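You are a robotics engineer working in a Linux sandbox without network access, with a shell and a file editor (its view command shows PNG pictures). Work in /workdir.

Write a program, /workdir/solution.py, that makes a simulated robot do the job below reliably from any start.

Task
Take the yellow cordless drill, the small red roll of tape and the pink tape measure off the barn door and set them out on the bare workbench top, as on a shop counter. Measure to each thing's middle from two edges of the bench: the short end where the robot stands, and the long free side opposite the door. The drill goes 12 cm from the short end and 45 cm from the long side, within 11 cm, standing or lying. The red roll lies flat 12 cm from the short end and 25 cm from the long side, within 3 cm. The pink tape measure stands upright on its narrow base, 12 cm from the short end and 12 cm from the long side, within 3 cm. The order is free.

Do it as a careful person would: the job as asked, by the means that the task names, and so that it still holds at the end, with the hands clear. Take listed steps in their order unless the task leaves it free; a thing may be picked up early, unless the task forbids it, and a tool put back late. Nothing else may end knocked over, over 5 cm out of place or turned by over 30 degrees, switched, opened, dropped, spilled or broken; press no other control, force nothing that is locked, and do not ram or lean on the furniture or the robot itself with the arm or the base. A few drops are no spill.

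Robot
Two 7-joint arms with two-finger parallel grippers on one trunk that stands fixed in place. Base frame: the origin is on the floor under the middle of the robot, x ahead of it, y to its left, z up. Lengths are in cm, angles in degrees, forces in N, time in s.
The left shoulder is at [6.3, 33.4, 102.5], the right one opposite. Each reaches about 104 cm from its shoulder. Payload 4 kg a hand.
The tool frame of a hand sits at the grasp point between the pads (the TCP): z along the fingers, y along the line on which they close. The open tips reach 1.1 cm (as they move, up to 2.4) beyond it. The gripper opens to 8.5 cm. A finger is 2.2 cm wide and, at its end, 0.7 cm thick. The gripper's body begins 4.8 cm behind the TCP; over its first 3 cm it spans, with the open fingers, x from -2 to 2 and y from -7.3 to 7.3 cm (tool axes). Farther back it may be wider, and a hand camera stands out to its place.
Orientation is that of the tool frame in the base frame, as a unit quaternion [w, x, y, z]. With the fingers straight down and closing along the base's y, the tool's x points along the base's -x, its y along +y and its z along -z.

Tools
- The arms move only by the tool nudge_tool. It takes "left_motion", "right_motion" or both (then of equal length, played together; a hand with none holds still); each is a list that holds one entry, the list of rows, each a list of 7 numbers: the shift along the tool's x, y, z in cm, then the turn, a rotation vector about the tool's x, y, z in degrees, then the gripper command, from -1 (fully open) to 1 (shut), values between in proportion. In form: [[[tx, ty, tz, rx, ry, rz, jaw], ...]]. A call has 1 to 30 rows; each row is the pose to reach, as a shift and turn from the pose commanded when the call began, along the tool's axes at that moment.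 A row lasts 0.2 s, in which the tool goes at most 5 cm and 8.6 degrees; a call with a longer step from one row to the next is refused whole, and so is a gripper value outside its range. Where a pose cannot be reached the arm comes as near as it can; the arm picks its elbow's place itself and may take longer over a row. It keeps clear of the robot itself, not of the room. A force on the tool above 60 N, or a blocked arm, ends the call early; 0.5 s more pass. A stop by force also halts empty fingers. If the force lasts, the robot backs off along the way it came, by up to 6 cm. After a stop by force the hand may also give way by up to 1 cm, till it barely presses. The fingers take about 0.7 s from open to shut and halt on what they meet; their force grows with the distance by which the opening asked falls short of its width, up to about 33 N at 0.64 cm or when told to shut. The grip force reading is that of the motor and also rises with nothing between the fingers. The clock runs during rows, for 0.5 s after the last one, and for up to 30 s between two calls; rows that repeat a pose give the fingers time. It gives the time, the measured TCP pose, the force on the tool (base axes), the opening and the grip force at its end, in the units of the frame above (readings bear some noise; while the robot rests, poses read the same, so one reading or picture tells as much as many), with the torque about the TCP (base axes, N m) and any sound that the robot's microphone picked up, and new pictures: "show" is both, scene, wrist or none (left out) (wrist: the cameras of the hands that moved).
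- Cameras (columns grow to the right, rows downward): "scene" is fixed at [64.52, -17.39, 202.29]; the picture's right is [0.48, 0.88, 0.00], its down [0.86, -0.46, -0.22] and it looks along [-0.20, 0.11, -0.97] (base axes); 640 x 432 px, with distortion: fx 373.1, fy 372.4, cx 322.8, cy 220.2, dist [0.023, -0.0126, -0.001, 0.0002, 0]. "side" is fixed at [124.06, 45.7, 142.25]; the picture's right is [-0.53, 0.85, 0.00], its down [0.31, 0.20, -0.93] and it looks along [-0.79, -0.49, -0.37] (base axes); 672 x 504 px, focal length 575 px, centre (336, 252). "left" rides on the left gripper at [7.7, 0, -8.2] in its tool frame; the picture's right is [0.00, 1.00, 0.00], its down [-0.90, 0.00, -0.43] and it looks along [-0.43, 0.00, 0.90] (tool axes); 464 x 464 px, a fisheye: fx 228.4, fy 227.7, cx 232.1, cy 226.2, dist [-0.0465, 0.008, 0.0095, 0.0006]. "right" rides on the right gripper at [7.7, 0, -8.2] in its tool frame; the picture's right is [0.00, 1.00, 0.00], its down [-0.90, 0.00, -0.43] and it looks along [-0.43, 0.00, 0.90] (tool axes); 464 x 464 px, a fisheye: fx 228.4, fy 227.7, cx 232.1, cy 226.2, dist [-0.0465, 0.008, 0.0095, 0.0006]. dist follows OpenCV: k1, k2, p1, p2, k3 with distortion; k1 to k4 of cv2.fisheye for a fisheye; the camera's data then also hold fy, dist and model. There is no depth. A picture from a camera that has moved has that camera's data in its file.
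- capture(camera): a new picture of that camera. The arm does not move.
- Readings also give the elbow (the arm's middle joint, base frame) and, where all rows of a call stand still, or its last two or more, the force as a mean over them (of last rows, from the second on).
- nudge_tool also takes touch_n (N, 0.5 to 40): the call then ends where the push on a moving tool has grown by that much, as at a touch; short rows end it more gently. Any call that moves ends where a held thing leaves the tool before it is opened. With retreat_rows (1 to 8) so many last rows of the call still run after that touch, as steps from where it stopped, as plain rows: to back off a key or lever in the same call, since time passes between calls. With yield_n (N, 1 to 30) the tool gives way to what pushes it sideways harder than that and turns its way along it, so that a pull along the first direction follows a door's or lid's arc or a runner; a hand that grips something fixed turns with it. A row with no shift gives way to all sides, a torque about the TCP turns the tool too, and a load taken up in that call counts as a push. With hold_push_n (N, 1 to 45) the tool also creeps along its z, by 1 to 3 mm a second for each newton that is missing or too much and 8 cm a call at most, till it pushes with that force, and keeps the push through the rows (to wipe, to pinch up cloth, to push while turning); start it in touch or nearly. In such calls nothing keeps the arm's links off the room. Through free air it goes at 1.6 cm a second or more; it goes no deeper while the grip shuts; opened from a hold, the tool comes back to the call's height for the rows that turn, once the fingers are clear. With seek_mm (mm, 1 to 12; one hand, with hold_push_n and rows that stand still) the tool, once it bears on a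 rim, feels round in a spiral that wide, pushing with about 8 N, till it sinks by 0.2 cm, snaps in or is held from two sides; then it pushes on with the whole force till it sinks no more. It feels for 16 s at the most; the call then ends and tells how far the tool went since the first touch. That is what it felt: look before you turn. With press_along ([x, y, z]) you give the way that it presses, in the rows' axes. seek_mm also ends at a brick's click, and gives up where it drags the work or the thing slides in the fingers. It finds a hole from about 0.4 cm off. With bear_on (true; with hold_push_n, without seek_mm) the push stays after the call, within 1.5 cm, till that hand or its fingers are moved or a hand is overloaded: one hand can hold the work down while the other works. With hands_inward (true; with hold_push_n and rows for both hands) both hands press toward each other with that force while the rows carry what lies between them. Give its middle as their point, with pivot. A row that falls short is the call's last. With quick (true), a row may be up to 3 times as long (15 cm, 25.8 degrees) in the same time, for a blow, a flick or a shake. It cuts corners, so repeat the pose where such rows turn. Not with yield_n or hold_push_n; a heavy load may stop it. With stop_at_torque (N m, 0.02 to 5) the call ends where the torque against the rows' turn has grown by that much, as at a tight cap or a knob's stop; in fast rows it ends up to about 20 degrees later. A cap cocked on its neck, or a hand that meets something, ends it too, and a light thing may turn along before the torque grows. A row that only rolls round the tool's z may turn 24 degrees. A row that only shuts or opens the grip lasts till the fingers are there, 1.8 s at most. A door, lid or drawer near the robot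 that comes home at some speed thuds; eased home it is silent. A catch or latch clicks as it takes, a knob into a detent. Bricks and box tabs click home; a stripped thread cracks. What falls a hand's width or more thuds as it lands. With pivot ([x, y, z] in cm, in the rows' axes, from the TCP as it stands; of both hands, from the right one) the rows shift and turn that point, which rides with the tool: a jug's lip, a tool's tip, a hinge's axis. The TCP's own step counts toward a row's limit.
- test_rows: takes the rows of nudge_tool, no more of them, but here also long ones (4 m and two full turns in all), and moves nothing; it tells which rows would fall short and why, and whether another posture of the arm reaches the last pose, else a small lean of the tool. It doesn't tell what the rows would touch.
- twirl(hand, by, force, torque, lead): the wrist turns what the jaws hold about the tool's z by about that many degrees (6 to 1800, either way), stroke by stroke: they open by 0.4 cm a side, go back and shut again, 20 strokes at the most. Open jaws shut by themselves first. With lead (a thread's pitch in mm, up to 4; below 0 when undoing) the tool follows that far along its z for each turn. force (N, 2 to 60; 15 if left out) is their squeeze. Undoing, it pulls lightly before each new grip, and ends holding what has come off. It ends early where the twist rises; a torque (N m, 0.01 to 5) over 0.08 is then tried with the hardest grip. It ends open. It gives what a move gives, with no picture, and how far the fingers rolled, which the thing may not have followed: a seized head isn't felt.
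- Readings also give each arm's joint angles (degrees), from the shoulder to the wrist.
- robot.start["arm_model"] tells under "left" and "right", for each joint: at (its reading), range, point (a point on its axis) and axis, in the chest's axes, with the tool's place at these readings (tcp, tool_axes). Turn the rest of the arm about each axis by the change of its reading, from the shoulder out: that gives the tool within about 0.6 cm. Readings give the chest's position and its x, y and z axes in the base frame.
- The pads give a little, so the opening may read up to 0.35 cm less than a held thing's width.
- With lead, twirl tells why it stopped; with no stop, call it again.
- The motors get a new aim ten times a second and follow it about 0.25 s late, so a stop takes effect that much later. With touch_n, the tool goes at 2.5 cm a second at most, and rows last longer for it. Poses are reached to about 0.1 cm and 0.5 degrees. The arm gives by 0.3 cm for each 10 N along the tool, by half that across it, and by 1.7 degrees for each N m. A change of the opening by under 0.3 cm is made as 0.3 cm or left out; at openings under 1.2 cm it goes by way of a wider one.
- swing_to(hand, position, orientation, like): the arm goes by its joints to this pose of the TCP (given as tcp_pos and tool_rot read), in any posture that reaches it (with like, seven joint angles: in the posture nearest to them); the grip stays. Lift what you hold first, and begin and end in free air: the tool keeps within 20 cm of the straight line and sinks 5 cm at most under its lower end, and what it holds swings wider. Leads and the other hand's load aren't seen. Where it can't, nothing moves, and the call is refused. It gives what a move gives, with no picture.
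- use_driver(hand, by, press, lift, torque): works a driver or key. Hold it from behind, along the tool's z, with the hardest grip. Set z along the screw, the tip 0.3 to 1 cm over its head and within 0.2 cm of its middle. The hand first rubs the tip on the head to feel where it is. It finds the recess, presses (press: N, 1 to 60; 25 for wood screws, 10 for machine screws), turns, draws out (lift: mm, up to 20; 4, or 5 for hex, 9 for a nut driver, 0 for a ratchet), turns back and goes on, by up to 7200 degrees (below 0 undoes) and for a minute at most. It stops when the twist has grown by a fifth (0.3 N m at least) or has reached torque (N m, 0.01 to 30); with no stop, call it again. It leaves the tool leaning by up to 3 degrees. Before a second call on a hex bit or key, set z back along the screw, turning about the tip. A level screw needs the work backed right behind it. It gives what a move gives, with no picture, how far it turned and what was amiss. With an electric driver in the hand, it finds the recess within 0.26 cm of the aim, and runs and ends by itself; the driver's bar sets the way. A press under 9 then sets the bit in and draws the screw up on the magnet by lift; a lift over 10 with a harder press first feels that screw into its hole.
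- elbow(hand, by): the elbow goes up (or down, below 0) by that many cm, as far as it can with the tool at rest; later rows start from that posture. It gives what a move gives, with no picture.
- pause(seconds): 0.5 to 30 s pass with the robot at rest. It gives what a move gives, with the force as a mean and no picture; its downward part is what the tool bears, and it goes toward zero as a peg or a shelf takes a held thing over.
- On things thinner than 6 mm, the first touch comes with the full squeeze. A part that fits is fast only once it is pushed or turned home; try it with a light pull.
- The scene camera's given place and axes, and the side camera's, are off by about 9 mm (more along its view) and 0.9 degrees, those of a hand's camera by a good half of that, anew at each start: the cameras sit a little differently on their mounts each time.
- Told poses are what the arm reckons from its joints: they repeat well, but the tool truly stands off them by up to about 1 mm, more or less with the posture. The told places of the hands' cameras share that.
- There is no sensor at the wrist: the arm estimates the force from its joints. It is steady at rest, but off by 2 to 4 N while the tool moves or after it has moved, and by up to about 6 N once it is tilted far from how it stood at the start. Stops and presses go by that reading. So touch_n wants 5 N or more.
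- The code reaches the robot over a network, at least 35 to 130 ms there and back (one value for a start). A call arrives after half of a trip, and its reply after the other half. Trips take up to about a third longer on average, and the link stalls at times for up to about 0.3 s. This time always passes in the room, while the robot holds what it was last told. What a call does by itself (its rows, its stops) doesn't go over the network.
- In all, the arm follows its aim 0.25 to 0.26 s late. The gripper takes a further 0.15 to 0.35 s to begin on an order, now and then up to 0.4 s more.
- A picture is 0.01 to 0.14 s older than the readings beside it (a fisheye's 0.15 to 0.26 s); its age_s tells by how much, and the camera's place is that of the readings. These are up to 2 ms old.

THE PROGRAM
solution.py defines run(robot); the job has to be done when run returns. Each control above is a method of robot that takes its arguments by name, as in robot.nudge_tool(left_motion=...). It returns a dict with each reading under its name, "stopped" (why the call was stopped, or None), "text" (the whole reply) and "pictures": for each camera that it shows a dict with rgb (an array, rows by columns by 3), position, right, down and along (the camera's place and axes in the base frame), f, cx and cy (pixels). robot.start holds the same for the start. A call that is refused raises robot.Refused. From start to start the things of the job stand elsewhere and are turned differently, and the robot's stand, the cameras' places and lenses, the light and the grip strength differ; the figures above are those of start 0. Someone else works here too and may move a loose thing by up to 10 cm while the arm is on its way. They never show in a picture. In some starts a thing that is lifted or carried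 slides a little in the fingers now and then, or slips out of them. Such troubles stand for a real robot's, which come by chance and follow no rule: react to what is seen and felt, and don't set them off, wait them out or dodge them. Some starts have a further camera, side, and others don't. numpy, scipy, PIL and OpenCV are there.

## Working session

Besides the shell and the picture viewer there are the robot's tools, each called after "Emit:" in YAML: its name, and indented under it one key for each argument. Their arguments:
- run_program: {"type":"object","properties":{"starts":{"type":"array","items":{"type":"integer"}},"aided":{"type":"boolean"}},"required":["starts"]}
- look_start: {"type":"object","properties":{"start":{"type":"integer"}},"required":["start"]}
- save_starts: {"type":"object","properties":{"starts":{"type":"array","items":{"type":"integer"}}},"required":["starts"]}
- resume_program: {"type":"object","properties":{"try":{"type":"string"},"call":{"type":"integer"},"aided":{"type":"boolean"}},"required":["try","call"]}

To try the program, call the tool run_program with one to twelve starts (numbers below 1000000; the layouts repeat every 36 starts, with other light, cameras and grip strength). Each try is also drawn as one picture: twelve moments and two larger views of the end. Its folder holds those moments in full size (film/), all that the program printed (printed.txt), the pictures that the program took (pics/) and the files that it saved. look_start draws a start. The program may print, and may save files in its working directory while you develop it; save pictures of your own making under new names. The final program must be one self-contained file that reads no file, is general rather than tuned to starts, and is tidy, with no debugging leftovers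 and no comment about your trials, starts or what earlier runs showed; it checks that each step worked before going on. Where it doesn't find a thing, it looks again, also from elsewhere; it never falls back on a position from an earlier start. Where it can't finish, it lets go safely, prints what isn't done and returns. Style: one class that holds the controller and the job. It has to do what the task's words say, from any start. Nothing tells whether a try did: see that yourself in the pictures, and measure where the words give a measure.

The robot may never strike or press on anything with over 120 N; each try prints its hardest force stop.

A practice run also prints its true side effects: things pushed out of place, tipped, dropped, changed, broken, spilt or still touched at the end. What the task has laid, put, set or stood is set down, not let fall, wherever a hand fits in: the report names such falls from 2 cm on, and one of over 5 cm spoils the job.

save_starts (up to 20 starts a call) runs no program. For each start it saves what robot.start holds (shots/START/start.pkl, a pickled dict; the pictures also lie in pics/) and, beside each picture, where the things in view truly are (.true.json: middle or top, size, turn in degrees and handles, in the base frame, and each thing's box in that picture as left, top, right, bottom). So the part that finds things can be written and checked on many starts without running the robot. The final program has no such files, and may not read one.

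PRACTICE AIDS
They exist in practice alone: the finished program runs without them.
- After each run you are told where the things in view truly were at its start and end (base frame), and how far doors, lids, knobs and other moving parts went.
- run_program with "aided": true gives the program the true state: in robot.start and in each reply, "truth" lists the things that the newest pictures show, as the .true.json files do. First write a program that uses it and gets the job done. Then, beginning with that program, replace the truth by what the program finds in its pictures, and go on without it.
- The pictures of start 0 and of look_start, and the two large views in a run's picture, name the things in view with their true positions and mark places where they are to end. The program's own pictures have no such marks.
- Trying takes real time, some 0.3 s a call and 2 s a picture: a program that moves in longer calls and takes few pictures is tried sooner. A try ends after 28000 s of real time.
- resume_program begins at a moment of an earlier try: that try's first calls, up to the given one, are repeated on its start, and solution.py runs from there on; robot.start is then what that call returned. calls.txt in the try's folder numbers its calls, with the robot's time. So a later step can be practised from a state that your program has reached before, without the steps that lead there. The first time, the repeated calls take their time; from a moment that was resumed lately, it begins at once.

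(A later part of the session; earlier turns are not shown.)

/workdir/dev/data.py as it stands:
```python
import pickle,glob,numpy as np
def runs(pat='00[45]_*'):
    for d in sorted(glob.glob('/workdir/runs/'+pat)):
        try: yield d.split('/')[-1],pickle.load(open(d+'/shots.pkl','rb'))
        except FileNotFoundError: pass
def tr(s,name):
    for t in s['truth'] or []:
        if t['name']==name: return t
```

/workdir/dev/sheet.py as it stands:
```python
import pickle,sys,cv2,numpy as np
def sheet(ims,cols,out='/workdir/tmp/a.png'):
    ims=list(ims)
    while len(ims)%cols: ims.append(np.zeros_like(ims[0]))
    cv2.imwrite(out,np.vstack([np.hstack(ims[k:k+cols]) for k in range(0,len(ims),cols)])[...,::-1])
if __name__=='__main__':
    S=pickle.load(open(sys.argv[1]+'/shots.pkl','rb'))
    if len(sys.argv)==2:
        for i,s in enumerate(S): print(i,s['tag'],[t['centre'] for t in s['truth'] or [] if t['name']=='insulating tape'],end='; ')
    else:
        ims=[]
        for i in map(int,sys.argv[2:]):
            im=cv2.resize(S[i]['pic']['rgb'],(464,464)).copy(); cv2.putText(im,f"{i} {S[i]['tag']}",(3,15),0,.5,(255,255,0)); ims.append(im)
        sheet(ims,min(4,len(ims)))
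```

```bash
cd /workdir && sed -n 300,600p dev/core.py
```

```text
        radius = np.linalg.norm(offset)
        over = self.shoulder['right'][:2] + offset * np.clip(radius, 24, 60) / radius
        return np.array([*over, SAFE_HEIGHT]), facing(heading(offset), 24)

    def travel(self, point, axes):
        """Takes the empty hand to a pose: straight if there is room, else over the top."""
        here, tool = self.pose()
        parts = np.linspace(0, 1, 25)
        turns = Slerp([0, 1], Rotation.from_matrix([tool, axes]))(parts).as_matrix()
        swept = (here + np.outer(parts, point - here))[:, None] + HAND @ turns.transpose(0, 2, 1)
        depth = self.sunk(swept, self.terrain(3 + int(np.linalg.norm(point - here) / 15)))
        if depth.max() > -2.5:
            for stop in (here, point):
                if stop[2] < SAFE_HEIGHT - 3 and not self.swing(*self.perch(stop)):
                    return False
        return self.swing(point, axes)

    def make_room(self):
        """Turns the left arm aside and raises the right one over the things."""
        point, axes = self.pose('left')
        shoulder, start = self.shoulder['left'], self.azimuth(point, 'left')
        radius = np.linalg.norm((point - shoulder)[:2])
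        way = [(shoulder + turn(start + part * (70 - start)) @ (radius + part * (36 - radius), 0, point[2] - shoulder[2]),
                turn(part * (70 - start)) @ axes) for part in np.linspace(0.1, 1, 10)]
        self.move(way, step=4, spin=8, hand='left')
        point, axes = self.pose()
        yaw = self.azimuth(point)
        top = np.array([*point[:2], SAFE_HEIGHT + 2])
        self.move([(np.array([*point[:2], max(point[2], 124)]), axes), (top, turn(-15, turn(yaw)[:, 1]) @ axes)])
        return self.swing(top, facing(yaw, 15))

    # ---- Seeing ----

    def look(self, camera='right', settle=0.5):
        """A picture with its camera's corrected place (eye), axes, and the pixels that show the room (open)."""
        if camera == 'right' and settle:
            self.now = self.robot.pause(seconds=settle)
        picture = dict(self.robot.capture(camera=camera)['pictures'][camera])
        left, _, right = np.linalg.svd([picture['right'], picture['down'], picture['along']])
        picture['eye'], picture['axes'] = np.array(picture['position']), left @ right
        shown = np.zeros(picture['rgb'].shape[:2], np.uint8)
        shown[3:-3, 3:-3] = 1
        if camera == 'right':
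            shown &= cv2.circle(np.zeros_like(shown), (round(picture['cx']), round(picture['cy'])), 224, 1, -1)
            cv2.fillPoly(shown, [GRIPPER_IN_VIEW], 0)
            picture = self.remounted(picture, self.mount)
        return dict(picture, open=shown > 0)

    @staticmethod
    def remounted(picture, mount):
        return dict(picture, eye=picture['eye'] + mount[:3] @ picture['axes'], axes=turn(-1, mount[3:]) @ picture['axes'])

    def find_bench(self, picture):
        """Searches for the bench's frame that best parts a picture into grey floor, brown door and yellowish bench."""
        red, _, blue = np.moveaxis(cv2.GaussianBlur(picture['rgb'].astype(np.float32), (0, 0), 1.5) + 6, -1, 0)
        span, middle = np.arange(-150.0, 151, 2), (60, 0)
        layout = self.floor_plan[::2, ::2]
        parts = [part.astype(np.float32) for part in (layout > BENCH_TOP, layout == BENCH_TOP)]
        anchor, best = (int(-MAP_V[0] / 2), int(-MAP_U[0] / 2)), 0
        for yaw in range(-88, 90, 2):
            corners = np.stack(np.broadcast_arrays(span[:, None], -span), -1) @ turn(yaw)[:2, :2].T + middle
            warmth = sample(picture, np.log(red / blue), np.dstack([corners, np.full(corners.shape[:2], BENCH_TOP + 1)]))
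            warmth[np.linalg.norm(corners - middle, axis=-1) > 80] = np.nan
            shown, warmth = np.isfinite(warmth).astype(np.float32), np.nan_to_num(warmth - np.nanmean(warmth))
            (door, on_door), (bench, on_bench) = [
                [cv2.filter2D(image, -1, part, anchor=anchor, borderType=cv2.BORDER_CONSTANT) for image in (warmth, shown)]
                for part in parts]
            score = (door ** 2 / (on_door + 1) + bench ** 2 / (on_bench + 1)
                     + (door + bench) ** 2 / (shown.sum() - on_door - on_bench + 1)) / (warmth ** 2).sum()
            ahead, aside = np.moveaxis(corners @ turn(yaw)[:2, :2], -1, 0)
            robot_at_end = (ahead > 20) & (ahead < 90) & (aside > -20) & (aside < 80)
            score *= robot_at_end & (bench > 0)
            if score.max() > best:
                best = score.max()
                self.corner, self.bench_yaw = corners[np.unravel_index(score.argmax(), score.shape)], yaw
        return best > 0.4

    def fit_edges(self, pictures):
        """Refines the bench's frame on its two edges, in pictures taken from over its top."""
        across, along = np.meshgrid(np.arange(-6, 6.01, 0.2), np.arange(4.0, 52))
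        points, sides = [], []
        for picture, side in product(pictures, (0, 1)):
            if self.uv(picture['eye'])[side] > 0:
                strip = self.at(*((across, along), (along, across))[side], BENCH_TOP)
                colour = picture['rgb'].astype(np.float32)
                warmth = ndimage.gaussian_filter(sample(picture, colour[..., 0] - colour[..., 2], strip), (0.6, 1.5))
                rise = warmth[:, 4:] - warmth[:, :-4]
                for row, gain, inner in zip(strip, rise, warmth[:, -8:].mean(1)):
                    if not np.isnan(gain).any() and gain.max() > max(4, 0.25 * inner):
                        points.append(row[gain.argmax() + 2])
                        sides.append(side)
        points, sides = np.array(points), np.array(sides, int)
        if np.bincount(sides, minlength=2).min() < 20:
            return False

        def misses(frame):
            return ((points[:, :2] - frame[:2]) @ turn(frame[2])[:2, :2])[np.arange(len(sides)), sides]

        frame = np.r_[self.corner, self.bench_yaw]
        for scale in (1.0, 0.25):
            frame = least_squares(misses, frame, loss='cauchy', f_scale=scale).x
        self.corner, self.bench_yaw = frame[:2], frame[2]
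        return np.bincount(sides[abs(misses(frame)) < 0.6], minlength=2).min() >= 20

    def features(self, picture):
        """Features of the wood and the hardware: their points on the bench's plane, rays and descriptors."""
        span = np.arange(-36, 36, 0.15)
        plane = self.at(12 + span[:, None], 40 + span, BENCH_TOP + 2)
        grey = np.log(sample(picture, picture['rgb'].mean(-1), plane) + 10)
        shown = ~np.isnan(grey)
        grey[~shown] = grey[shown].mean()
        detail = (128 + 200 * (grey - cv2.GaussianBlur(grey, (0, 0), 10))).clip(0, 255).astype(np.uint8)
        keys, descriptors = cv2.SIFT_create(1500, contrastThreshold=0.02).detectAndCompute(
            detail, cv2.erode(shown.astype(np.uint8), np.ones((13, 13))))
        column, row = span[0] + 0.15 * np.array([key.pt for key in keys]).reshape(-1, 2).T
        points = self.at(12 + row, 40 + column, BENCH_TOP + 2)
        along = (points - picture['eye']) @ picture['axes'].T
        return points, along / np.linalg.norm(along, axis=1, keepdims=True), descriptors

    def fit_mount(self, pictures):
        """The shift and turn of the hand camera under which the rays to shared features meet, or None."""
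        found, pairs = [self.features(picture) for picture in pictures], []
        for (i, one), (j, other) in combinations(enumerate(found), 2):
            if len(one[0]) and len(other[0]):
                near = (np.linalg.norm(one[0][:, None] - other[0], axis=2) < 5).astype(np.uint8)
                for match in cv2.BFMatcher().knnMatch(one[2], other[2], 2, mask=near):
                    if len(match) == 2 and match[0].distance < 0.7 * match[1].distance:
                        pairs.append((i, j, *one[1][match[0].queryIdx], *other[1][match[0].trainIdx]))
        pairs = np.array(pairs).reshape(-1, 8)
        eyes, axes = np.array([p['eye'] for p in pictures]), np.array([p['axes'] for p in pictures])

        def gaps(mount):
            i, j = pairs[:, :2].astype(int).T
            twist, moved = turn(1, mount[3:]).T, eyes + mount[:3] @ axes
            normal = np.cross(np.einsum('ni,nij->nj', pairs[:, 2:5] @ twist, axes[i]),
                              np.einsum('ni,nij->nj', pairs[:, 5:] @ twist, axes[j]))
            spread = np.linalg.norm(normal, axis=1)
            return ((moved[j] - moved[i]) * normal).sum(1) / spread, spread

        mount = np.zeros(6)
        gap, spread = gaps(mount)
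        pairs = pairs[(spread > 0.15) & (abs(gap) < 3)]
        for scale in (0.5, 0.15, 0.08):
            mount = least_squares(lambda m: np.r_[gaps(m)[0] / scale, m], mount, loss='cauchy').x
        return mount if (abs(gaps(mount)[0]) < 0.15).sum() > max(100, 0.4 * len(pairs)) else None

    def survey(self):
        """Finds the bench, then calibrates the hand camera and measures the edges from close by."""
        if not (self.find_bench(self.look('scene')) or self.find_bench(self.look())):
            return False
        pictures = []
        for u, v in ((12, 40), (10, 32)):
            self.swing(*self.perch(self.at(u, v, 0)))
            pictures.append(self.look())
            views = [(u, v, 25, roll) for roll in (-135, -45, 45, 135)] + [(u + 12, v - 4, 55, 0), (u - 2, v - 22, 45, 0)]
            for u_view, v_view, tilt, roll in views:
                point = self.at(u_view, v_view, BENCH_TOP + 21)
                if self.swing(point, facing(self.azimuth(point), tilt) @ turn(roll)):
                    pictures.append(self.look())
            self.swing(*self.perch(self.at(u, v + 10, 0)))
            mount = self.fit_mount(pictures)
            if mount is not None:
                corrected = [self.remounted(picture, mount) for picture in pictures]
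                if all(self.fit_edges(corrected) for _ in range(3)):
                    self.mount = mount
                    return True
        return False

    def spot(self, name, picture):
        """The rough place of the largest patch of a thing's colour in the working area, or None."""
        mask = cv2.morphologyEx(colour_mask(picture, name).astype(np.uint8), cv2.MORPH_CLOSE, np.ones((5, 5)))
        count, _, stats, centres = cv2.connectedComponentsWithStats(mask)
        if count < 2:
            return None
        along = rays(picture, centres[1:])
        distance = ((111 if name == DRILL else 91.5) - picture['eye'][2]) / np.minimum(along[:, 2], -0.1)
        points = picture['eye'] + along * distance[:, None]
        u, v = self.uv(points).T
        area = stats[1:, cv2.CC_STAT_AREA] * (distance / picture['f']) ** 2
        area *= (u > -30) & (u < np.where(v > DOOR_EDGE - 4, 70, 45)) & (v > -3) & (v < 130)
        return points[area.argmax()] if area.max() > 6 else None

    def outline(self, name, picture, near, radius):
        """The tangents to a thing's patch within a radius of a point, and which of them the gripper cuts."""
        mask = colour_mask(picture, name)
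        count, labels, stats, centres = cv2.connectedComponentsWithStats(mask.astype(np.uint8))
        if count < 2:
            return None
        along, area = rays(picture, centres[1:]), stats[1:, cv2.CC_STAT_AREA]
        area = area * (np.linalg.norm(np.cross(along, near - picture['eye']), axis=1) < radius)
        if area.max() < 60:
            return None
        distance = np.linalg.norm(near - picture['eye'])
        beside = np.linalg.norm(np.cross(along, along[area.argmax()]), axis=1) * distance < 5.5
        in_open = np.bincount(labels[picture['open']], minlength=count)[1:] > 0.3 * area
        keep = (area == area.max()) | (beside & in_open & (area > 0.04 * area.max()))
        rim = np.vstack(cv2.findContours(np.r_[0, keep][labels].astype(np.uint8), cv2.RETR_EXTERNAL,
                                         cv2.CHAIN_APPROX_NONE)[0])[:, 0]
        along = rays(picture, rim)
        basis = Rotation.align_vectors([along.mean(0), picture['axes'][0]], [UP, (1, 0, 0)], [1e3, 1])[0].as_matrix()
        local = along @ basis
        extent = local[:, :2] / local[:, 2:] @ COMPASS
        column, row = rim[extent.argmax(0)].T
        light = mask | (picture['rgb'][..., 0] > 200)
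        return dict(picture=picture, light=light, basis=basis, extent=extent.max(0), whole=picture['open'][row, column])

    @staticmethod
    def overhang(name, outlines, middle, axes):
        """By how many cm the model at a pose stands out beyond each tangent."""
        points, misses = middle + MODELS[name]['coloured'] @ axes.T, []
        for seen in outlines:
            local = (points - seen['picture']['eye']) @ seen['basis']
            miss = ((local[:, :2] / local[:, 2:].clip(1) @ COMPASS).max(0) - seen['extent']) * abs(local[:, 2].mean())
            misses.append(np.where(seen['whole'], miss, np.minimum(miss, 0)))
        return np.concatenate(misses)

    def fit(self, name, outlines, middle, axes):
        """Slides and turns a resting thing onto its outlines. Gives the misfit in cm and the pose."""
        def posed(change):
            return middle + (*change[:2], 0), turn(10 * change[2]) @ axes

        for _ in range(2):
            middle = self.resting(name, middle, axes)
            result = least_squares(lambda x: np.r_[self.overhang(name, outlines, *posed(x)), 0.03 * x], np.zeros(3),
                                   loss='soft_l1', f_scale=0.1, max_nfev=25)
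            middle, axes = posed(result.x)
            if abs(self.resting(name, middle, axes)[2] - middle[2]) < 0.1:
                break
        counted = max(sum(seen['whole'].sum() for seen in outlines), 1)
        return abs(self.overhang(name, outlines, middle, axes)).clip(0, 1).sum() / counted, middle, axes

    @staticmethod
    def wrong_marks(name, outlines, middle, axes):
        """How many of the marks in view contradict a pose."""
        wrong = 0
        for seen, (point, normal, coloured) in product(outlines, MODELS[name]['marks']):
            point = middle + axes @ point
            sight = seen['picture']['eye'] - point
            if sight @ axes @ normal > 0.25 * np.linalg.norm(sight):
                wrong += abs(sample(seen['picture'], seen['light'], point[None, None])[0, 0] - coloured) > 0.5
        return wrong

    def recognise(self, name, outlines):
        """The misfit and pose of the way of resting that suits the outlines best."""
        eye, sight = outlines[0]['picture']['eye'], outlines[0]['basis'][:, 2]
        fits = []
        for rest, yaw in product(MODELS[name]['rests'], range(0, 360, 45)):
            axes = turn(self.bench_yaw + yaw) @ rest
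            height = self.resting(name, self.things[name][0], axes)[2]
            fits.append(self.fit(name, outlines, eye + sight * (height - eye[2]) / sight[2], axes))
        return min(fits, key=lambda fit: fit[0] + 0.03 * self.wrong_marks(name, outlines, *fit[1:]))

    def inspect(self, name):
        """Looks at a thing's rough place from two sides, and measures its pose."""
        near, outlines = self.things[name][0], []
        yaw, heights = self.azimuth(near), self.terrain(5)
        for side in (10, -10) if name == DRILL else (28, -28):
            for tilt in range(20, 75, 5):
                axes = turn(side, turn(yaw)[:, 0]) @ facing(yaw, tilt)
                point = near - 16 * axes[:, 2]
                point += UP * max(0, 3 + self.sunk(point + HAND @ axes.T, heights))
                if self.joints(point, axes) is not None:
                    if self.travel(point, axes):
                        outlines.append(self.outline(name, self.look(), near, 13))
                    break
        outlines = [seen for seen in outlines if seen and seen['whole'].mean() > 0.4]
        if not outlines:
            return False
        misfit, *self.things[name] = self.recognise(name, outlines)
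        if misfit < 0.25:
            self.known.add(name)
        return name in self.known

    def find(self, name):
        """Measures a thing's pose: where it was last seen, else where any camera sees it from above."""
        self.known.discard(name)
        if name in self.things and self.inspect(name):
            return True
        for lookout in ((12, 40), (5, 70), (30, 65), (-8, 95), (12, 15)):
            if self.pose()[0][2] < SAFE_HEIGHT - 3:
                self.swing(*self.perch(self.pose()[0]))
            self.swing(*self.perch(self.at(*lookout, 0)))
            for camera in ('right', 'scene'):
                point = self.spot(name, self.look(camera))
                if point is not None:
                    self.suppose(name, point)
                    if self.inspect(name):
                        return True
                    break
        return False

    def glance(self):
        """Notes in the scene picture the things that have not been seen yet or have been moved."""
        picture = self.look('scene')
        for name in GOALS:
            point = self.spot(name, picture)
            if point is not None:
                if name not in self.things or np.linalg.norm(point - self.in_scene.get(name, point)) > 3:
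                    self.suppose(name, point)
                self.in_scene[name] = point
```

```bash
cd /workdir && sed -n 1,75p runs/007_start7/log.txt | cut -c1-260
```

```text
 #1 nudge t=6.2 uvz=[  6.84  67.98 118.56] F=[-1.0, 0.0, -0.2] w=8.51 q=[-72, 5, 19, 76, -2, 100, -89]  ["left joints allow a turn about the tool's z of: [30.0, -360.0]"]
 #2 nudge t=7.7 uvz=[  6.92  67.99 128.01] F=[-1.2, 0.7, -1.7] w=8.51 q=[-69, -3, 18, 67, 1, 100, -92]  
 #3 swing t=13.2 uvz=[  6.81  67.96 128.01] F=[-0.3, -0.4, -2.0] w=8.51 q=[-78, -2, 11, 67, 0, 100, 1]  
survey 
  #5 swing t=18.0 uvz=[ 11.95  39.96 125.94] F=[0.1, 0.1, -0.8] w=8.51 q=[-26, -2, -8, 74, -1, 84, 1]  
  #8 swing t=26.7 uvz=[ 12.01  40.01 106.99] F=[-0.5, 0.4, 0.8] w=8.51 q=[-20, -3, -2, 110, -1, 48, 137]  
  #11 swing t=33.1 uvz=[ 11.99  40.03 107.01] F=[-0.1, -0.4, -0.4] w=8.51 q=[-23, -3, -5, 110, -1, 48, 46]  
  #14 swing t=39.5 uvz=[ 11.96  40.02 107.04] F=[-1.2, -0.5, 1.3] w=8.51 q=[-26, -3, -8, 110, -1, 48, -43]  
  #17 swing t=46.0 uvz=[ 11.99  40.01 106.99] F=[-0.8, -0.5, 0.5] w=8.51 q=[-20, -3, -2, 110, 0, 48, -134]  
  #20 swing t=54.5 uvz=[ 24.04  36.01 106.99] F=[-0.1, -0.3, 1.4] w=8.51 q=[-21, 5, -1, 124, 11, -3, -10]  
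  #23 swing t=57.6 uvz=[ 10.    17.97 106.95] F=[0.6, -1.2, 1.4] w=8.51 q=[0, 6, -5, 113, 1, 15, -1]  
  #26 swing t=63.1 uvz=[ 12.01  50.03 126.  ] F=[-0.2, 0.8, 0.9] w=8.51 q=[-30, -7, 2, 79, 0, 84, 1]  
<survey  pic7 2.5s: (True, array([-0.09,  0.02,  0.05, -0.33, -0.32, -0.14]), array([66.05, -9.81]), np.float64(-45.07097127937219)) 
<suppose roll of tape pic8 0.0s: None 
<suppose tape measure pic8 0.0s: None 
<suppose drill pic9 0.0s: None 
find drill
  #30 swing t=66.6 uvz=[ 12.02  39.87 125.96] F=[-0.8, 0.5, -0.1] w=8.51 q=[-23, 0, -5, 72, 0, 84, 0]  
  #34 swing t=70.6 uvz=[  5.02  70.07 126.02] F=[-1.2, 0.6, 0.3] w=8.51 q=[-63, -13, 2, 83, 0, 86, 1]  
 <suppose drill pic13 0.0s: None 
  #38 swing t=74.4 uvz=[ 29.98  64.94 125.98] F=[-0.5, 1.3, 1.1] w=8.51 q=[-52, 21, -2, 46, 1, 90, 0]  
 <suppose drill pic15 0.0s: None 
  #42 swing t=79.0 uvz=[ -8.05  94.93 125.99] F=[-2.1, 1.1, 0.6] w=8.51 q=[-112, -3, -2, 75, -1, 84, 1]  
 <suppose drill pic17 0.0s: None 
  #46 swing t=86.3 uvz=[ 12.01  15.02 126.02] F=[-0.1, -0.9, -0.3] w=8.51 q=[4, 24, -1, 41, 0, 91, 0]  
 <suppose drill pic19 0.0s: None 
<find drill pic19 0.3s: False uvz=[-17.25  77.23 112.6 ] yaw=0.0 up=1.00 err=[-4.8   0.06  0.  ] dyaw=23.0 ttilt=90
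find roll of tape
  #51 swing t=92.9 uvz=[  6.61  74.35 123.24] F=[0.9, -0.1, 0.6] w=8.51 q=[-88, 2, 11, 80, -34, 99, 31]  
  #54 swing t=96.7 uvz=[  9.86  60.66 126.04] F=[-2.1, -0.1, 1.1] w=8.51 q=[-47, -9, 1, 80, 0, 85, 1]  
  #55 swing t=99.6 uvz=[  9.79  60.63 112.76] F=[-1.6, 1.0, -0.1] w=8.51 q=[-27, 2, -8, 99, 34, 82, -40]  
 <recognise roll of tape pic22 0.1s: 0.144 marks 0 views 2 
<find roll of tape pic22 0.2s: True uvz=[13.49 68.82 91.35] yaw=-177.9 up=1.00 err=[ 0.24 -0.04  0.05] dyaw=-6.9 ttilt=0
find tape measure
  #58 swing t=105.0 uvz=[ 39.    78.19 107.15] F=[-0.5, 0.9, 0.6] w=8.51 q=[-76, 44, -1, 46, -31, 81, 18]  ['the right upper arm leant on something, up to 8 N']
  #61 swing t=110.2 uvz=[ 41.48  64.3  107.12] F=[-1.4, -0.3, 0.5] w=8.51 q=[-35, 43, 1, 48, 32, 79, -18]  ['the right upper arm leant on something, up to 5 N']
 <recognise tape measure pic24 0.3s: 0.076 marks 0 views 2 
<find tape measure pic24 0.4s: True uvz=[43.97 70.61 93.9 ] yaw=45.4 up=1.00 err=[0.07 0.05 0.  ] dyaw=0.4 ttilt=0
transfer roll of tape (12, 25)
 <plan roll of tape (12, 25) True pic25 0.2s: {'cost': 25.5, 'yaw': -58.4, 'tilt': 10, 'point': [26.8, -67.9, 92.7], 'width': 6.1, 'pitch': 0.0, 'end': [56.7, -36.0, 88.3], 'end_yaw': -3.1} 
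 approach roll of tape
   #65 swing t=114.5 uvz=[ 33.57  63.73 125.96] F=[-0.4, 0.9, 0.3] w=8.51 q=[-50, 27, 0, 36, 0, 93, 0]  
   #66 swing t=117.1 uvz=[ 10.98  68.26 126.05] F=[-0.7, 0.4, -0.1] w=8.51 q=[-56, -6, 4, 78, 0, 84, 1]  
   #67 swing t=118.9 uvz=[ 11.1   68.24 106.78] F=[0.2, -1.2, 8.5] w=8.51 q=[-54, 4, 5, 100, 0, 68, 1]  
   misfit 0.075 whole 1.00
  <confirm roll of tape 1.2 pic26 0.0s: True uvz=[13.6  68.78 91.35] yaw=-177.9 up=1.00 err=[0.13 0.01 0.05] dyaw=-6.9 ttilt=0
   #70 nudge t=121.2 uvz=[ 11.16  68.19 106.64] F=[1.1, -3.5, 2.3] w=8.51 q=[-54, 4, 5, 100, 0, 67, 1] STOP stopped in row 2 (right hand): the force on the tool changed by as much as was asked; the commanded pose now lies on the row's line, as far along as the
 <approach roll of tape pic26 0.1s: False 
<transfer roll of tape (12, 25) pic26 0.3s: True uvz=[13.6  68.78 91.35] yaw=-177.9 up=1.00 err=[0.13 0.01 0.05] dyaw=-6.9 ttilt=0
find roll of tape
  #72 swing t=123.1 uvz=[ 11.17  68.19 125.95] F=[-0.9, 1.2, -0.8] w=8.51 q=[-59, -6, 1, 77, 0, 84, 1]  
  #73 swing t=125.5 uvz=[  6.7   74.37 123.18] F=[0.3, 0.2, 2.1] w=8.51 q=[-97, 2, 3, 80, -34, 98, 31]  
  #76 swing t=129.7 uvz=[  9.95  60.58 125.94] F=[-1.7, -0.5, -0.4] w=8.51 q=[-47, -9, 1, 80, 0, 85, 1]  
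  #77 swing t=132.5 uvz=[  9.9   60.66 112.79] F=[-1.8, 0.0, 0.3] w=8.51 q=[-31, 2, -12, 99, 35, 82, -40]  
 <recognise roll of tape pic29 0.1s: 0.145 marks 0 views 2 
<find roll of tape pic29 0.2s: True uvz=[13.47 68.86 91.35] yaw=-8.7 up=1.00 err=[-0.28 -0.02  0.05] dyaw=162.3 ttilt=0
transfer roll of tape (12, 25)
 <plan roll of tape (12, 25) True pic30 0.2s: {'cost': 25.5, 'yaw': -58.5, 'tilt': 10, 'point': [26.8, -67.9, 92.7], 'width': 6.1, 'pitch': 0.0, 'end': [56.7, -36.0, 88.3], 'end_yaw': -3.1} 
 approach roll of tape
   #81 swing t=137.0 uvz=[  9.91  60.66 126.04] F=[-1.4, 0.9, -0.4] w=8.51 q=[-45, -9, 3, 80, 0, 85, 1]  
   #82 swing t=138.5 uvz=[ 10.98  68.3  126.04] F=[-1.5, 1.6, 0.7] w=8.51 q=[-58, -6, 2, 78, -1, 84, 2]  
   #83 swing t=140.3 uvz=[ 11.04  68.26 106.72] F=[-0.4, -0.5, 6.6] w=8.51 q=[-56, 3, 4, 100, 0, 67, 2]  
   misfit 0.074 whole 1.00
  <confirm roll of tape 1.2 pic31 0.0s: True uvz=[13.56 68.76 91.35] yaw=-8.7 up=1.00 err=[-0.16  0.    0.05] dyaw=162.3 ttilt=0
   #86 nudge t=144.9 uvz=[12.24 68.45 99.45] F=[-1.1, 1.0, 1.6] w=8.51 q=[-56, 8, 4, 109, -1, 52, 1]  
   misfit 0.026 whole 1.00
  <confirm roll of tape 1.2 pic32 0.0s: True uvz=[13.52 68.75 91.35] yaw=-8.7 up=1.00 err=[-0.18  0.04  0.05] dyaw=162.3 ttilt=0
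   #89 nudge t=149.4 uvz=[13.45 68.68 92.64] F=[-1.1, 0.5, 1.5] w=8.51 q=[-59, 15, 1, 114, -1, 40, 2]  
   misfit 0.083 whole 0.85
  <confirm roll of tape 0.8 pic33 0.0s: True uvz=[13.51 68.73 91.35] yaw=-8.7 up=1.00 err=[-0.18  0.06  0.05] dyaw=162.3 ttilt=0
 <approach roll of tape pic33 0.1s: True 
 carry roll of tape
   #92 nudge t=152.4 uvz=[13.47 68.72 92.69] F=[-0.8, 0.7, 0.4] w=6.17 q=[-59, 15, 1, 114, -1, 40, 2]  
  <view_of_held roll of tape pic34 0.0s: [ 309.  443.  333.   90. -173. -303. -218.   30.] uvz=[13.52 68.75 91.35] yaw=-8.7 up=1.00 err=[-0.08  0.05 -0.05] dyaw=162.3 ttilt=0
  <legs roll of tape pic34 0.0s: [(7, False, [13.3, 62.9, 93.8]), (14, True, [11.5, 50.5, 89.4]), (26, False, [11.7, 26.2, 89.4]), (2, False, [11.9, 25.1, 89.4])] 
```

```bash
cd /workdir && cat tmp/t1.py | head -40; cat tmp/t3.py; grep -E "confirm|misfit" runs/007_start2/log.txt | cut -c1-150 | head -70
```

```text
import sys; sys.path.insert(0,'/workdir/dev')
import time,numpy as np,lib,core
from core import *
class Fake:
    Refused=Exception
    def __init__(s,start): s.start=start; s.pic=None
    def capture(s,camera): return {'pictures':{camera:s.pic or s.start['pictures'][camera]}}
    def pause(s,seconds): return s.start
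if __name__=='__main__':
  for i in lib.ids():
    s,T=lib.load(i); c,u,v=lib.bench(T); j=Job(Fake(s)); t=time.time()
    p=j.look('scene'); ok=j.find_bench(p)
    out=[]
    for n,N in ((DRILL,'cordless drill'),(ROLL,'insulating tape'),(MEASURE,'tape measure')):
        q=j.spot(n,p); d=np.array(T[N]['centre'][:2])-c
        out.append(None if q is None else (j.uv(q)-[d@u,d@v]).round(1).tolist())
    print(i,ok,(j.corner-c).round(1),round(j.bench_yaw-heading(u),1),out,round(time.time()-t,1))
import sys; sys.path.insert(0,'/workdir/tmp')
from t1 import *
from data import *
from sheet import sheet
ims=[]
for r,S in runs('006_start7'):
    i=int(r.split('start')[1]); s,T=lib.load(i); c,u,v=lib.bench(T); f=Fake(s); j=Job(f)
    j.find_bench(j.look('scene')); P=[]
    for x in S[:7]: f.pic=x['pic']; P.append(j.look())
    m=j.fit_mount(P); j.corner=c; j.bench_yaw=heading(u)
    for p in P:
        p=j.remounted(p,m); g=np.arange(-12,65,.2); U,V=np.meshgrid(g,g,indexing='ij')
        im=np.nan_to_num(np.stack([sample(p,p['rgb'][...,k],j.at(U,V,86)) for k in range(3)],-1)).astype(np.uint8)
        im[60,::4]=255; im[::4,60]=255; ims.append(im); print(j.uv(p['eye']).round())
sheet(ims,4)
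   misfit 0.056 whole 1.00
  <confirm drill 1.2 pic13 0.0s: True uvz=[-13.85  73.9  112.6 ] yaw=20.8 up=1.00 err=[-0.09 -0.    0.  ] dyaw=-1.2 ttilt=90
   misfit 0.031 whole 1.00
  <confirm drill 1.2 pic14 0.0s: True uvz=[-13.77  73.96 112.6 ] yaw=22.1 up=1.00 err=[-0.04 -0.08  0.  ] dyaw=0.1 ttilt=90
   misfit 0.133 whole 0.00
  <confirm drill 0.8 pic15 0.0s: True uvz=[-13.77  73.96 112.6 ] yaw=22.1 up=1.00 err=[-0.04 -0.08  0.  ] dyaw=0.1 ttilt=90
  misfit 0.044 whole 1.00
 <confirm drill 1.5 pic16 0.0s: True uvz=[-12.03  97.17 112.63] yaw=-44.1 up=1.00 err=[ 0.17 -0.13  0.03] dyaw=-0.1 ttilt=90
   misfit 0.043 whole 1.00
  <confirm roll of tape 1.2 pic23 0.0s: True uvz=[12.98 69.46 91.35] yaw=133.4 up=1.00 err=[-0.12  0.03  0.05] dyaw=-74.6 ttilt=0
   misfit 0.029 whole 1.00
  <confirm roll of tape 1.2 pic24 0.0s: True uvz=[12.98 69.48 91.35] yaw=133.4 up=1.00 err=[-0.14  0.05  0.05] dyaw=-74.6 ttilt=0
   misfit 0.096 whole 1.00
  <confirm roll of tape 0.8 pic25 0.0s: False uvz=[12.98 69.48 91.35] yaw=133.4 up=1.00 err=[3.61 5.18 0.05] dyaw=-75.6 ttilt=0
   misfit 0.072 whole 1.00
  <confirm roll of tape 1.2 pic30 0.0s: True uvz=[19.31 68.68 91.35] yaw=-5.1 up=1.00 err=[ 0.11 -0.14  0.05] dyaw=145.9 ttilt=0
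   misfit 0.037 whole 1.00
  <confirm roll of tape 1.2 pic31 0.0s: True uvz=[19.32 68.67 91.35] yaw=-5.1 up=1.00 err=[ 0.11 -0.14  0.05] dyaw=145.9 ttilt=0
   misfit 0.087 whole 0.94
  <confirm roll of tape 0.8 pic32 0.0s: True uvz=[19.23 68.65 91.35] yaw=-5.1 up=1.00 err=[ 0.02 -0.13  0.05] dyaw=145.9 ttilt=0
  misfit 0.035 whole 1.00
 <confirm roll of tape 1.5 pic40 0.0s: True uvz=[12.06 25.18 86.97] yaw=32.3 up=1.00 err=[-0.1  -0.21  0.07] dyaw=142.3 ttilt=0
   misfit 0.047 whole 1.00
  <confirm tape measure 1.2 pic42 0.0s: True uvz=[26.3  65.72 93.9 ] yaw=90.7 up=1.00 err=[-0.02 -0.09  0.  ] dyaw=0.7 ttilt=0
   misfit 0.038 whole 1.00
  <confirm tape measure 1.2 pic43 0.0s: True uvz=[26.3  65.68 93.9 ] yaw=90.0 up=1.00 err=[ 0.01 -0.1   0.  ] dyaw=0.0 ttilt=0
   misfit 0.391 whole 0.25
  <confirm tape measure 0.8 pic44 0.0s: False uvz=[26.3  65.68 93.9 ] yaw=90.0 up=1.00 err=[ 0.01 -0.1   0.  ] dyaw=0.0 ttilt=0
   misfit 0.041 whole 1.00
  <confirm tape measure 1.2 pic49 0.0s: True uvz=[26.28 65.71 93.9 ] yaw=91.0 up=1.00 err=[-0.01 -0.08  0.  ] dyaw=1.0 ttilt=0
   misfit 0.040 whole 1.00
  <confirm tape measure 1.2 pic50 0.0s: True uvz=[26.31 65.71 93.9 ] yaw=89.7 up=1.00 err=[-0.02 -0.11  0.  ] dyaw=-0.3 ttilt=0
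   misfit 0.453 whole 0.25
  <confirm tape measure 0.8 pic51 0.0s: False uvz=[26.31 65.71 93.9 ] yaw=89.7 up=1.00 err=[-0.02 -0.11  0.  ] dyaw=-0.3 ttilt=0
   misfit 0.046 whole 1.00
  <confirm tape measure 1.2 pic56 0.0s: True uvz=[26.32 65.69 93.9 ] yaw=90.5 up=1.00 err=[ 0.01 -0.12  0.  ] dyaw=0.5 ttilt=0
   misfit 0.038 whole 1.00
  <confirm tape measure 1.2 pic57 0.0s: True uvz=[26.29 65.68 93.9 ] yaw=89.8 up=1.00 err=[ 0.02 -0.08  0.  ] dyaw=-0.2 ttilt=0
   misfit 0.535 whole 0.23
  <confirm tape measure 0.8 pic58 0.0s: False uvz=[26.29 65.68 93.9 ] yaw=89.8 up=1.00 err=[ 0.02 -0.08  0.  ] dyaw=-0.2 ttilt=0
   misfit 0.045 whole 1.00
  <confirm tape measure 1.2 pic63 0.0s: True uvz=[26.28 65.71 93.9 ] yaw=90.9 up=1.00 err=[-0.02 -0.08  0.  ] dyaw=0.9 ttilt=0
   misfit 0.042 whole 1.00
  <confirm tape measure 1.2 pic64 0.0s: True uvz=[26.32 65.72 93.9 ] yaw=90.0 up=1.00 err=[-0.03 -0.12  0.  ] dyaw=-0.0 ttilt=0
   misfit 0.417 whole 0.27
  <confirm tape measure 0.8 pic65 0.0s: False uvz=[26.32 65.72 93.9 ] yaw=90.0 up=1.00 err=[-0.03 -0.12  0.  ] dyaw=-0.0 ttilt=0
   misfit 0.051 whole 1.00
  <confirm tape measure 1.2 pic70 0.0s: True uvz=[26.3  65.69 93.9 ] yaw=90.7 up=1.00 err=[-0.  -0.1  0. ] dyaw=0.7 ttilt=0
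   misfit 0.038 whole 1.00
  <confirm tape measure 1.2 pic71 0.0s: True uvz=[26.32 65.69 93.9 ] yaw=89.8 up=1.00 err=[-0.   -0.11  0.  ] dyaw=-0.2 ttilt=0
   misfit 0.030 whole 0.23
  <confirm tape measure 0.8 pic72 0.0s: True uvz=[26.32 65.69 93.9 ] yaw=89.8 up=1.00 err=[-0.   -0.11  0.  ] dyaw=-0.2 ttilt=0
   misfit 0.048 whole 1.00
  <confirm tape measure 1.2 pic80 0.0s: True uvz=[20.14 62.26 93.9 ] yaw=90.3 up=1.00 err=[-0.14 -0.05  0.  ] dyaw=-0.7 ttilt=0
   misfit 0.068 whole 1.00
  <confirm tape measure 1.2 pic81 0.0s: True uvz=[20.15 62.21 93.9 ] yaw=90.9 up=1.00 err=[-0.09 -0.06  0.  ] dyaw=-0.1 ttilt=0
   misfit 0.067 whole 0.27
  <confirm tape measure 0.8 pic82 0.0s: True uvz=[20.15 62.21 93.9 ] yaw=90.9 up=1.00 err=[-0.09 -0.06  0.  ] dyaw=-0.1 ttilt=0
   misfit 0.066 whole 1.00
  <confirm tape measure 1.2 pic90 0.0s: True uvz=[19.32 62.19 93.9 ] yaw=90.6 up=1.00 err=[-0.07 -0.13  0.  ] dyaw=-0.4 ttilt=0
   misfit 0.066 whole 1.00
  <confirm tape measure 1.2 pic91 0.0s: True uvz=[19.3  62.15 93.9 ] yaw=90.5 up=1.00 err=[-0.03 -0.11  0.  ] dyaw=-0.5 ttilt=0
   misfit 0.066 whole 0.25
  <confirm tape measure 0.8 pic92 0.0s: True uvz=[19.3  62.15 93.9 ] yaw=90.5 up=1.00 err=[-0.03 -0.11  0.  ] dyaw=-0.5 ttilt=0
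  misfit 0.081 whole 1.00
 <confirm tape measure 1.5 pic100 0.0s: True uvz=[11.91 12.15 89.52] yaw=130.6 up=1.00 err=[-0.01 -0.03  0.02] dyaw=-0.4 ttilt=0
   misfit 0.054 whole 1.00
  <confirm drill 1.2 pic102 0.0s: True uvz=[-12.13  97.18 112.63] yaw=-42.4 up=1.00 err=[ 0.1  -0.21  0.03] dyaw=1.6 ttilt=90
   misfit 0.056 whole 1.00
  <confirm drill 1.2 pic103 0.0s: True uvz=[-12.09  97.19 112.63] yaw=-42.8 up=1.00 err=[ 0.14 -0.19  0.03] dyaw=1.2 ttilt=90
```

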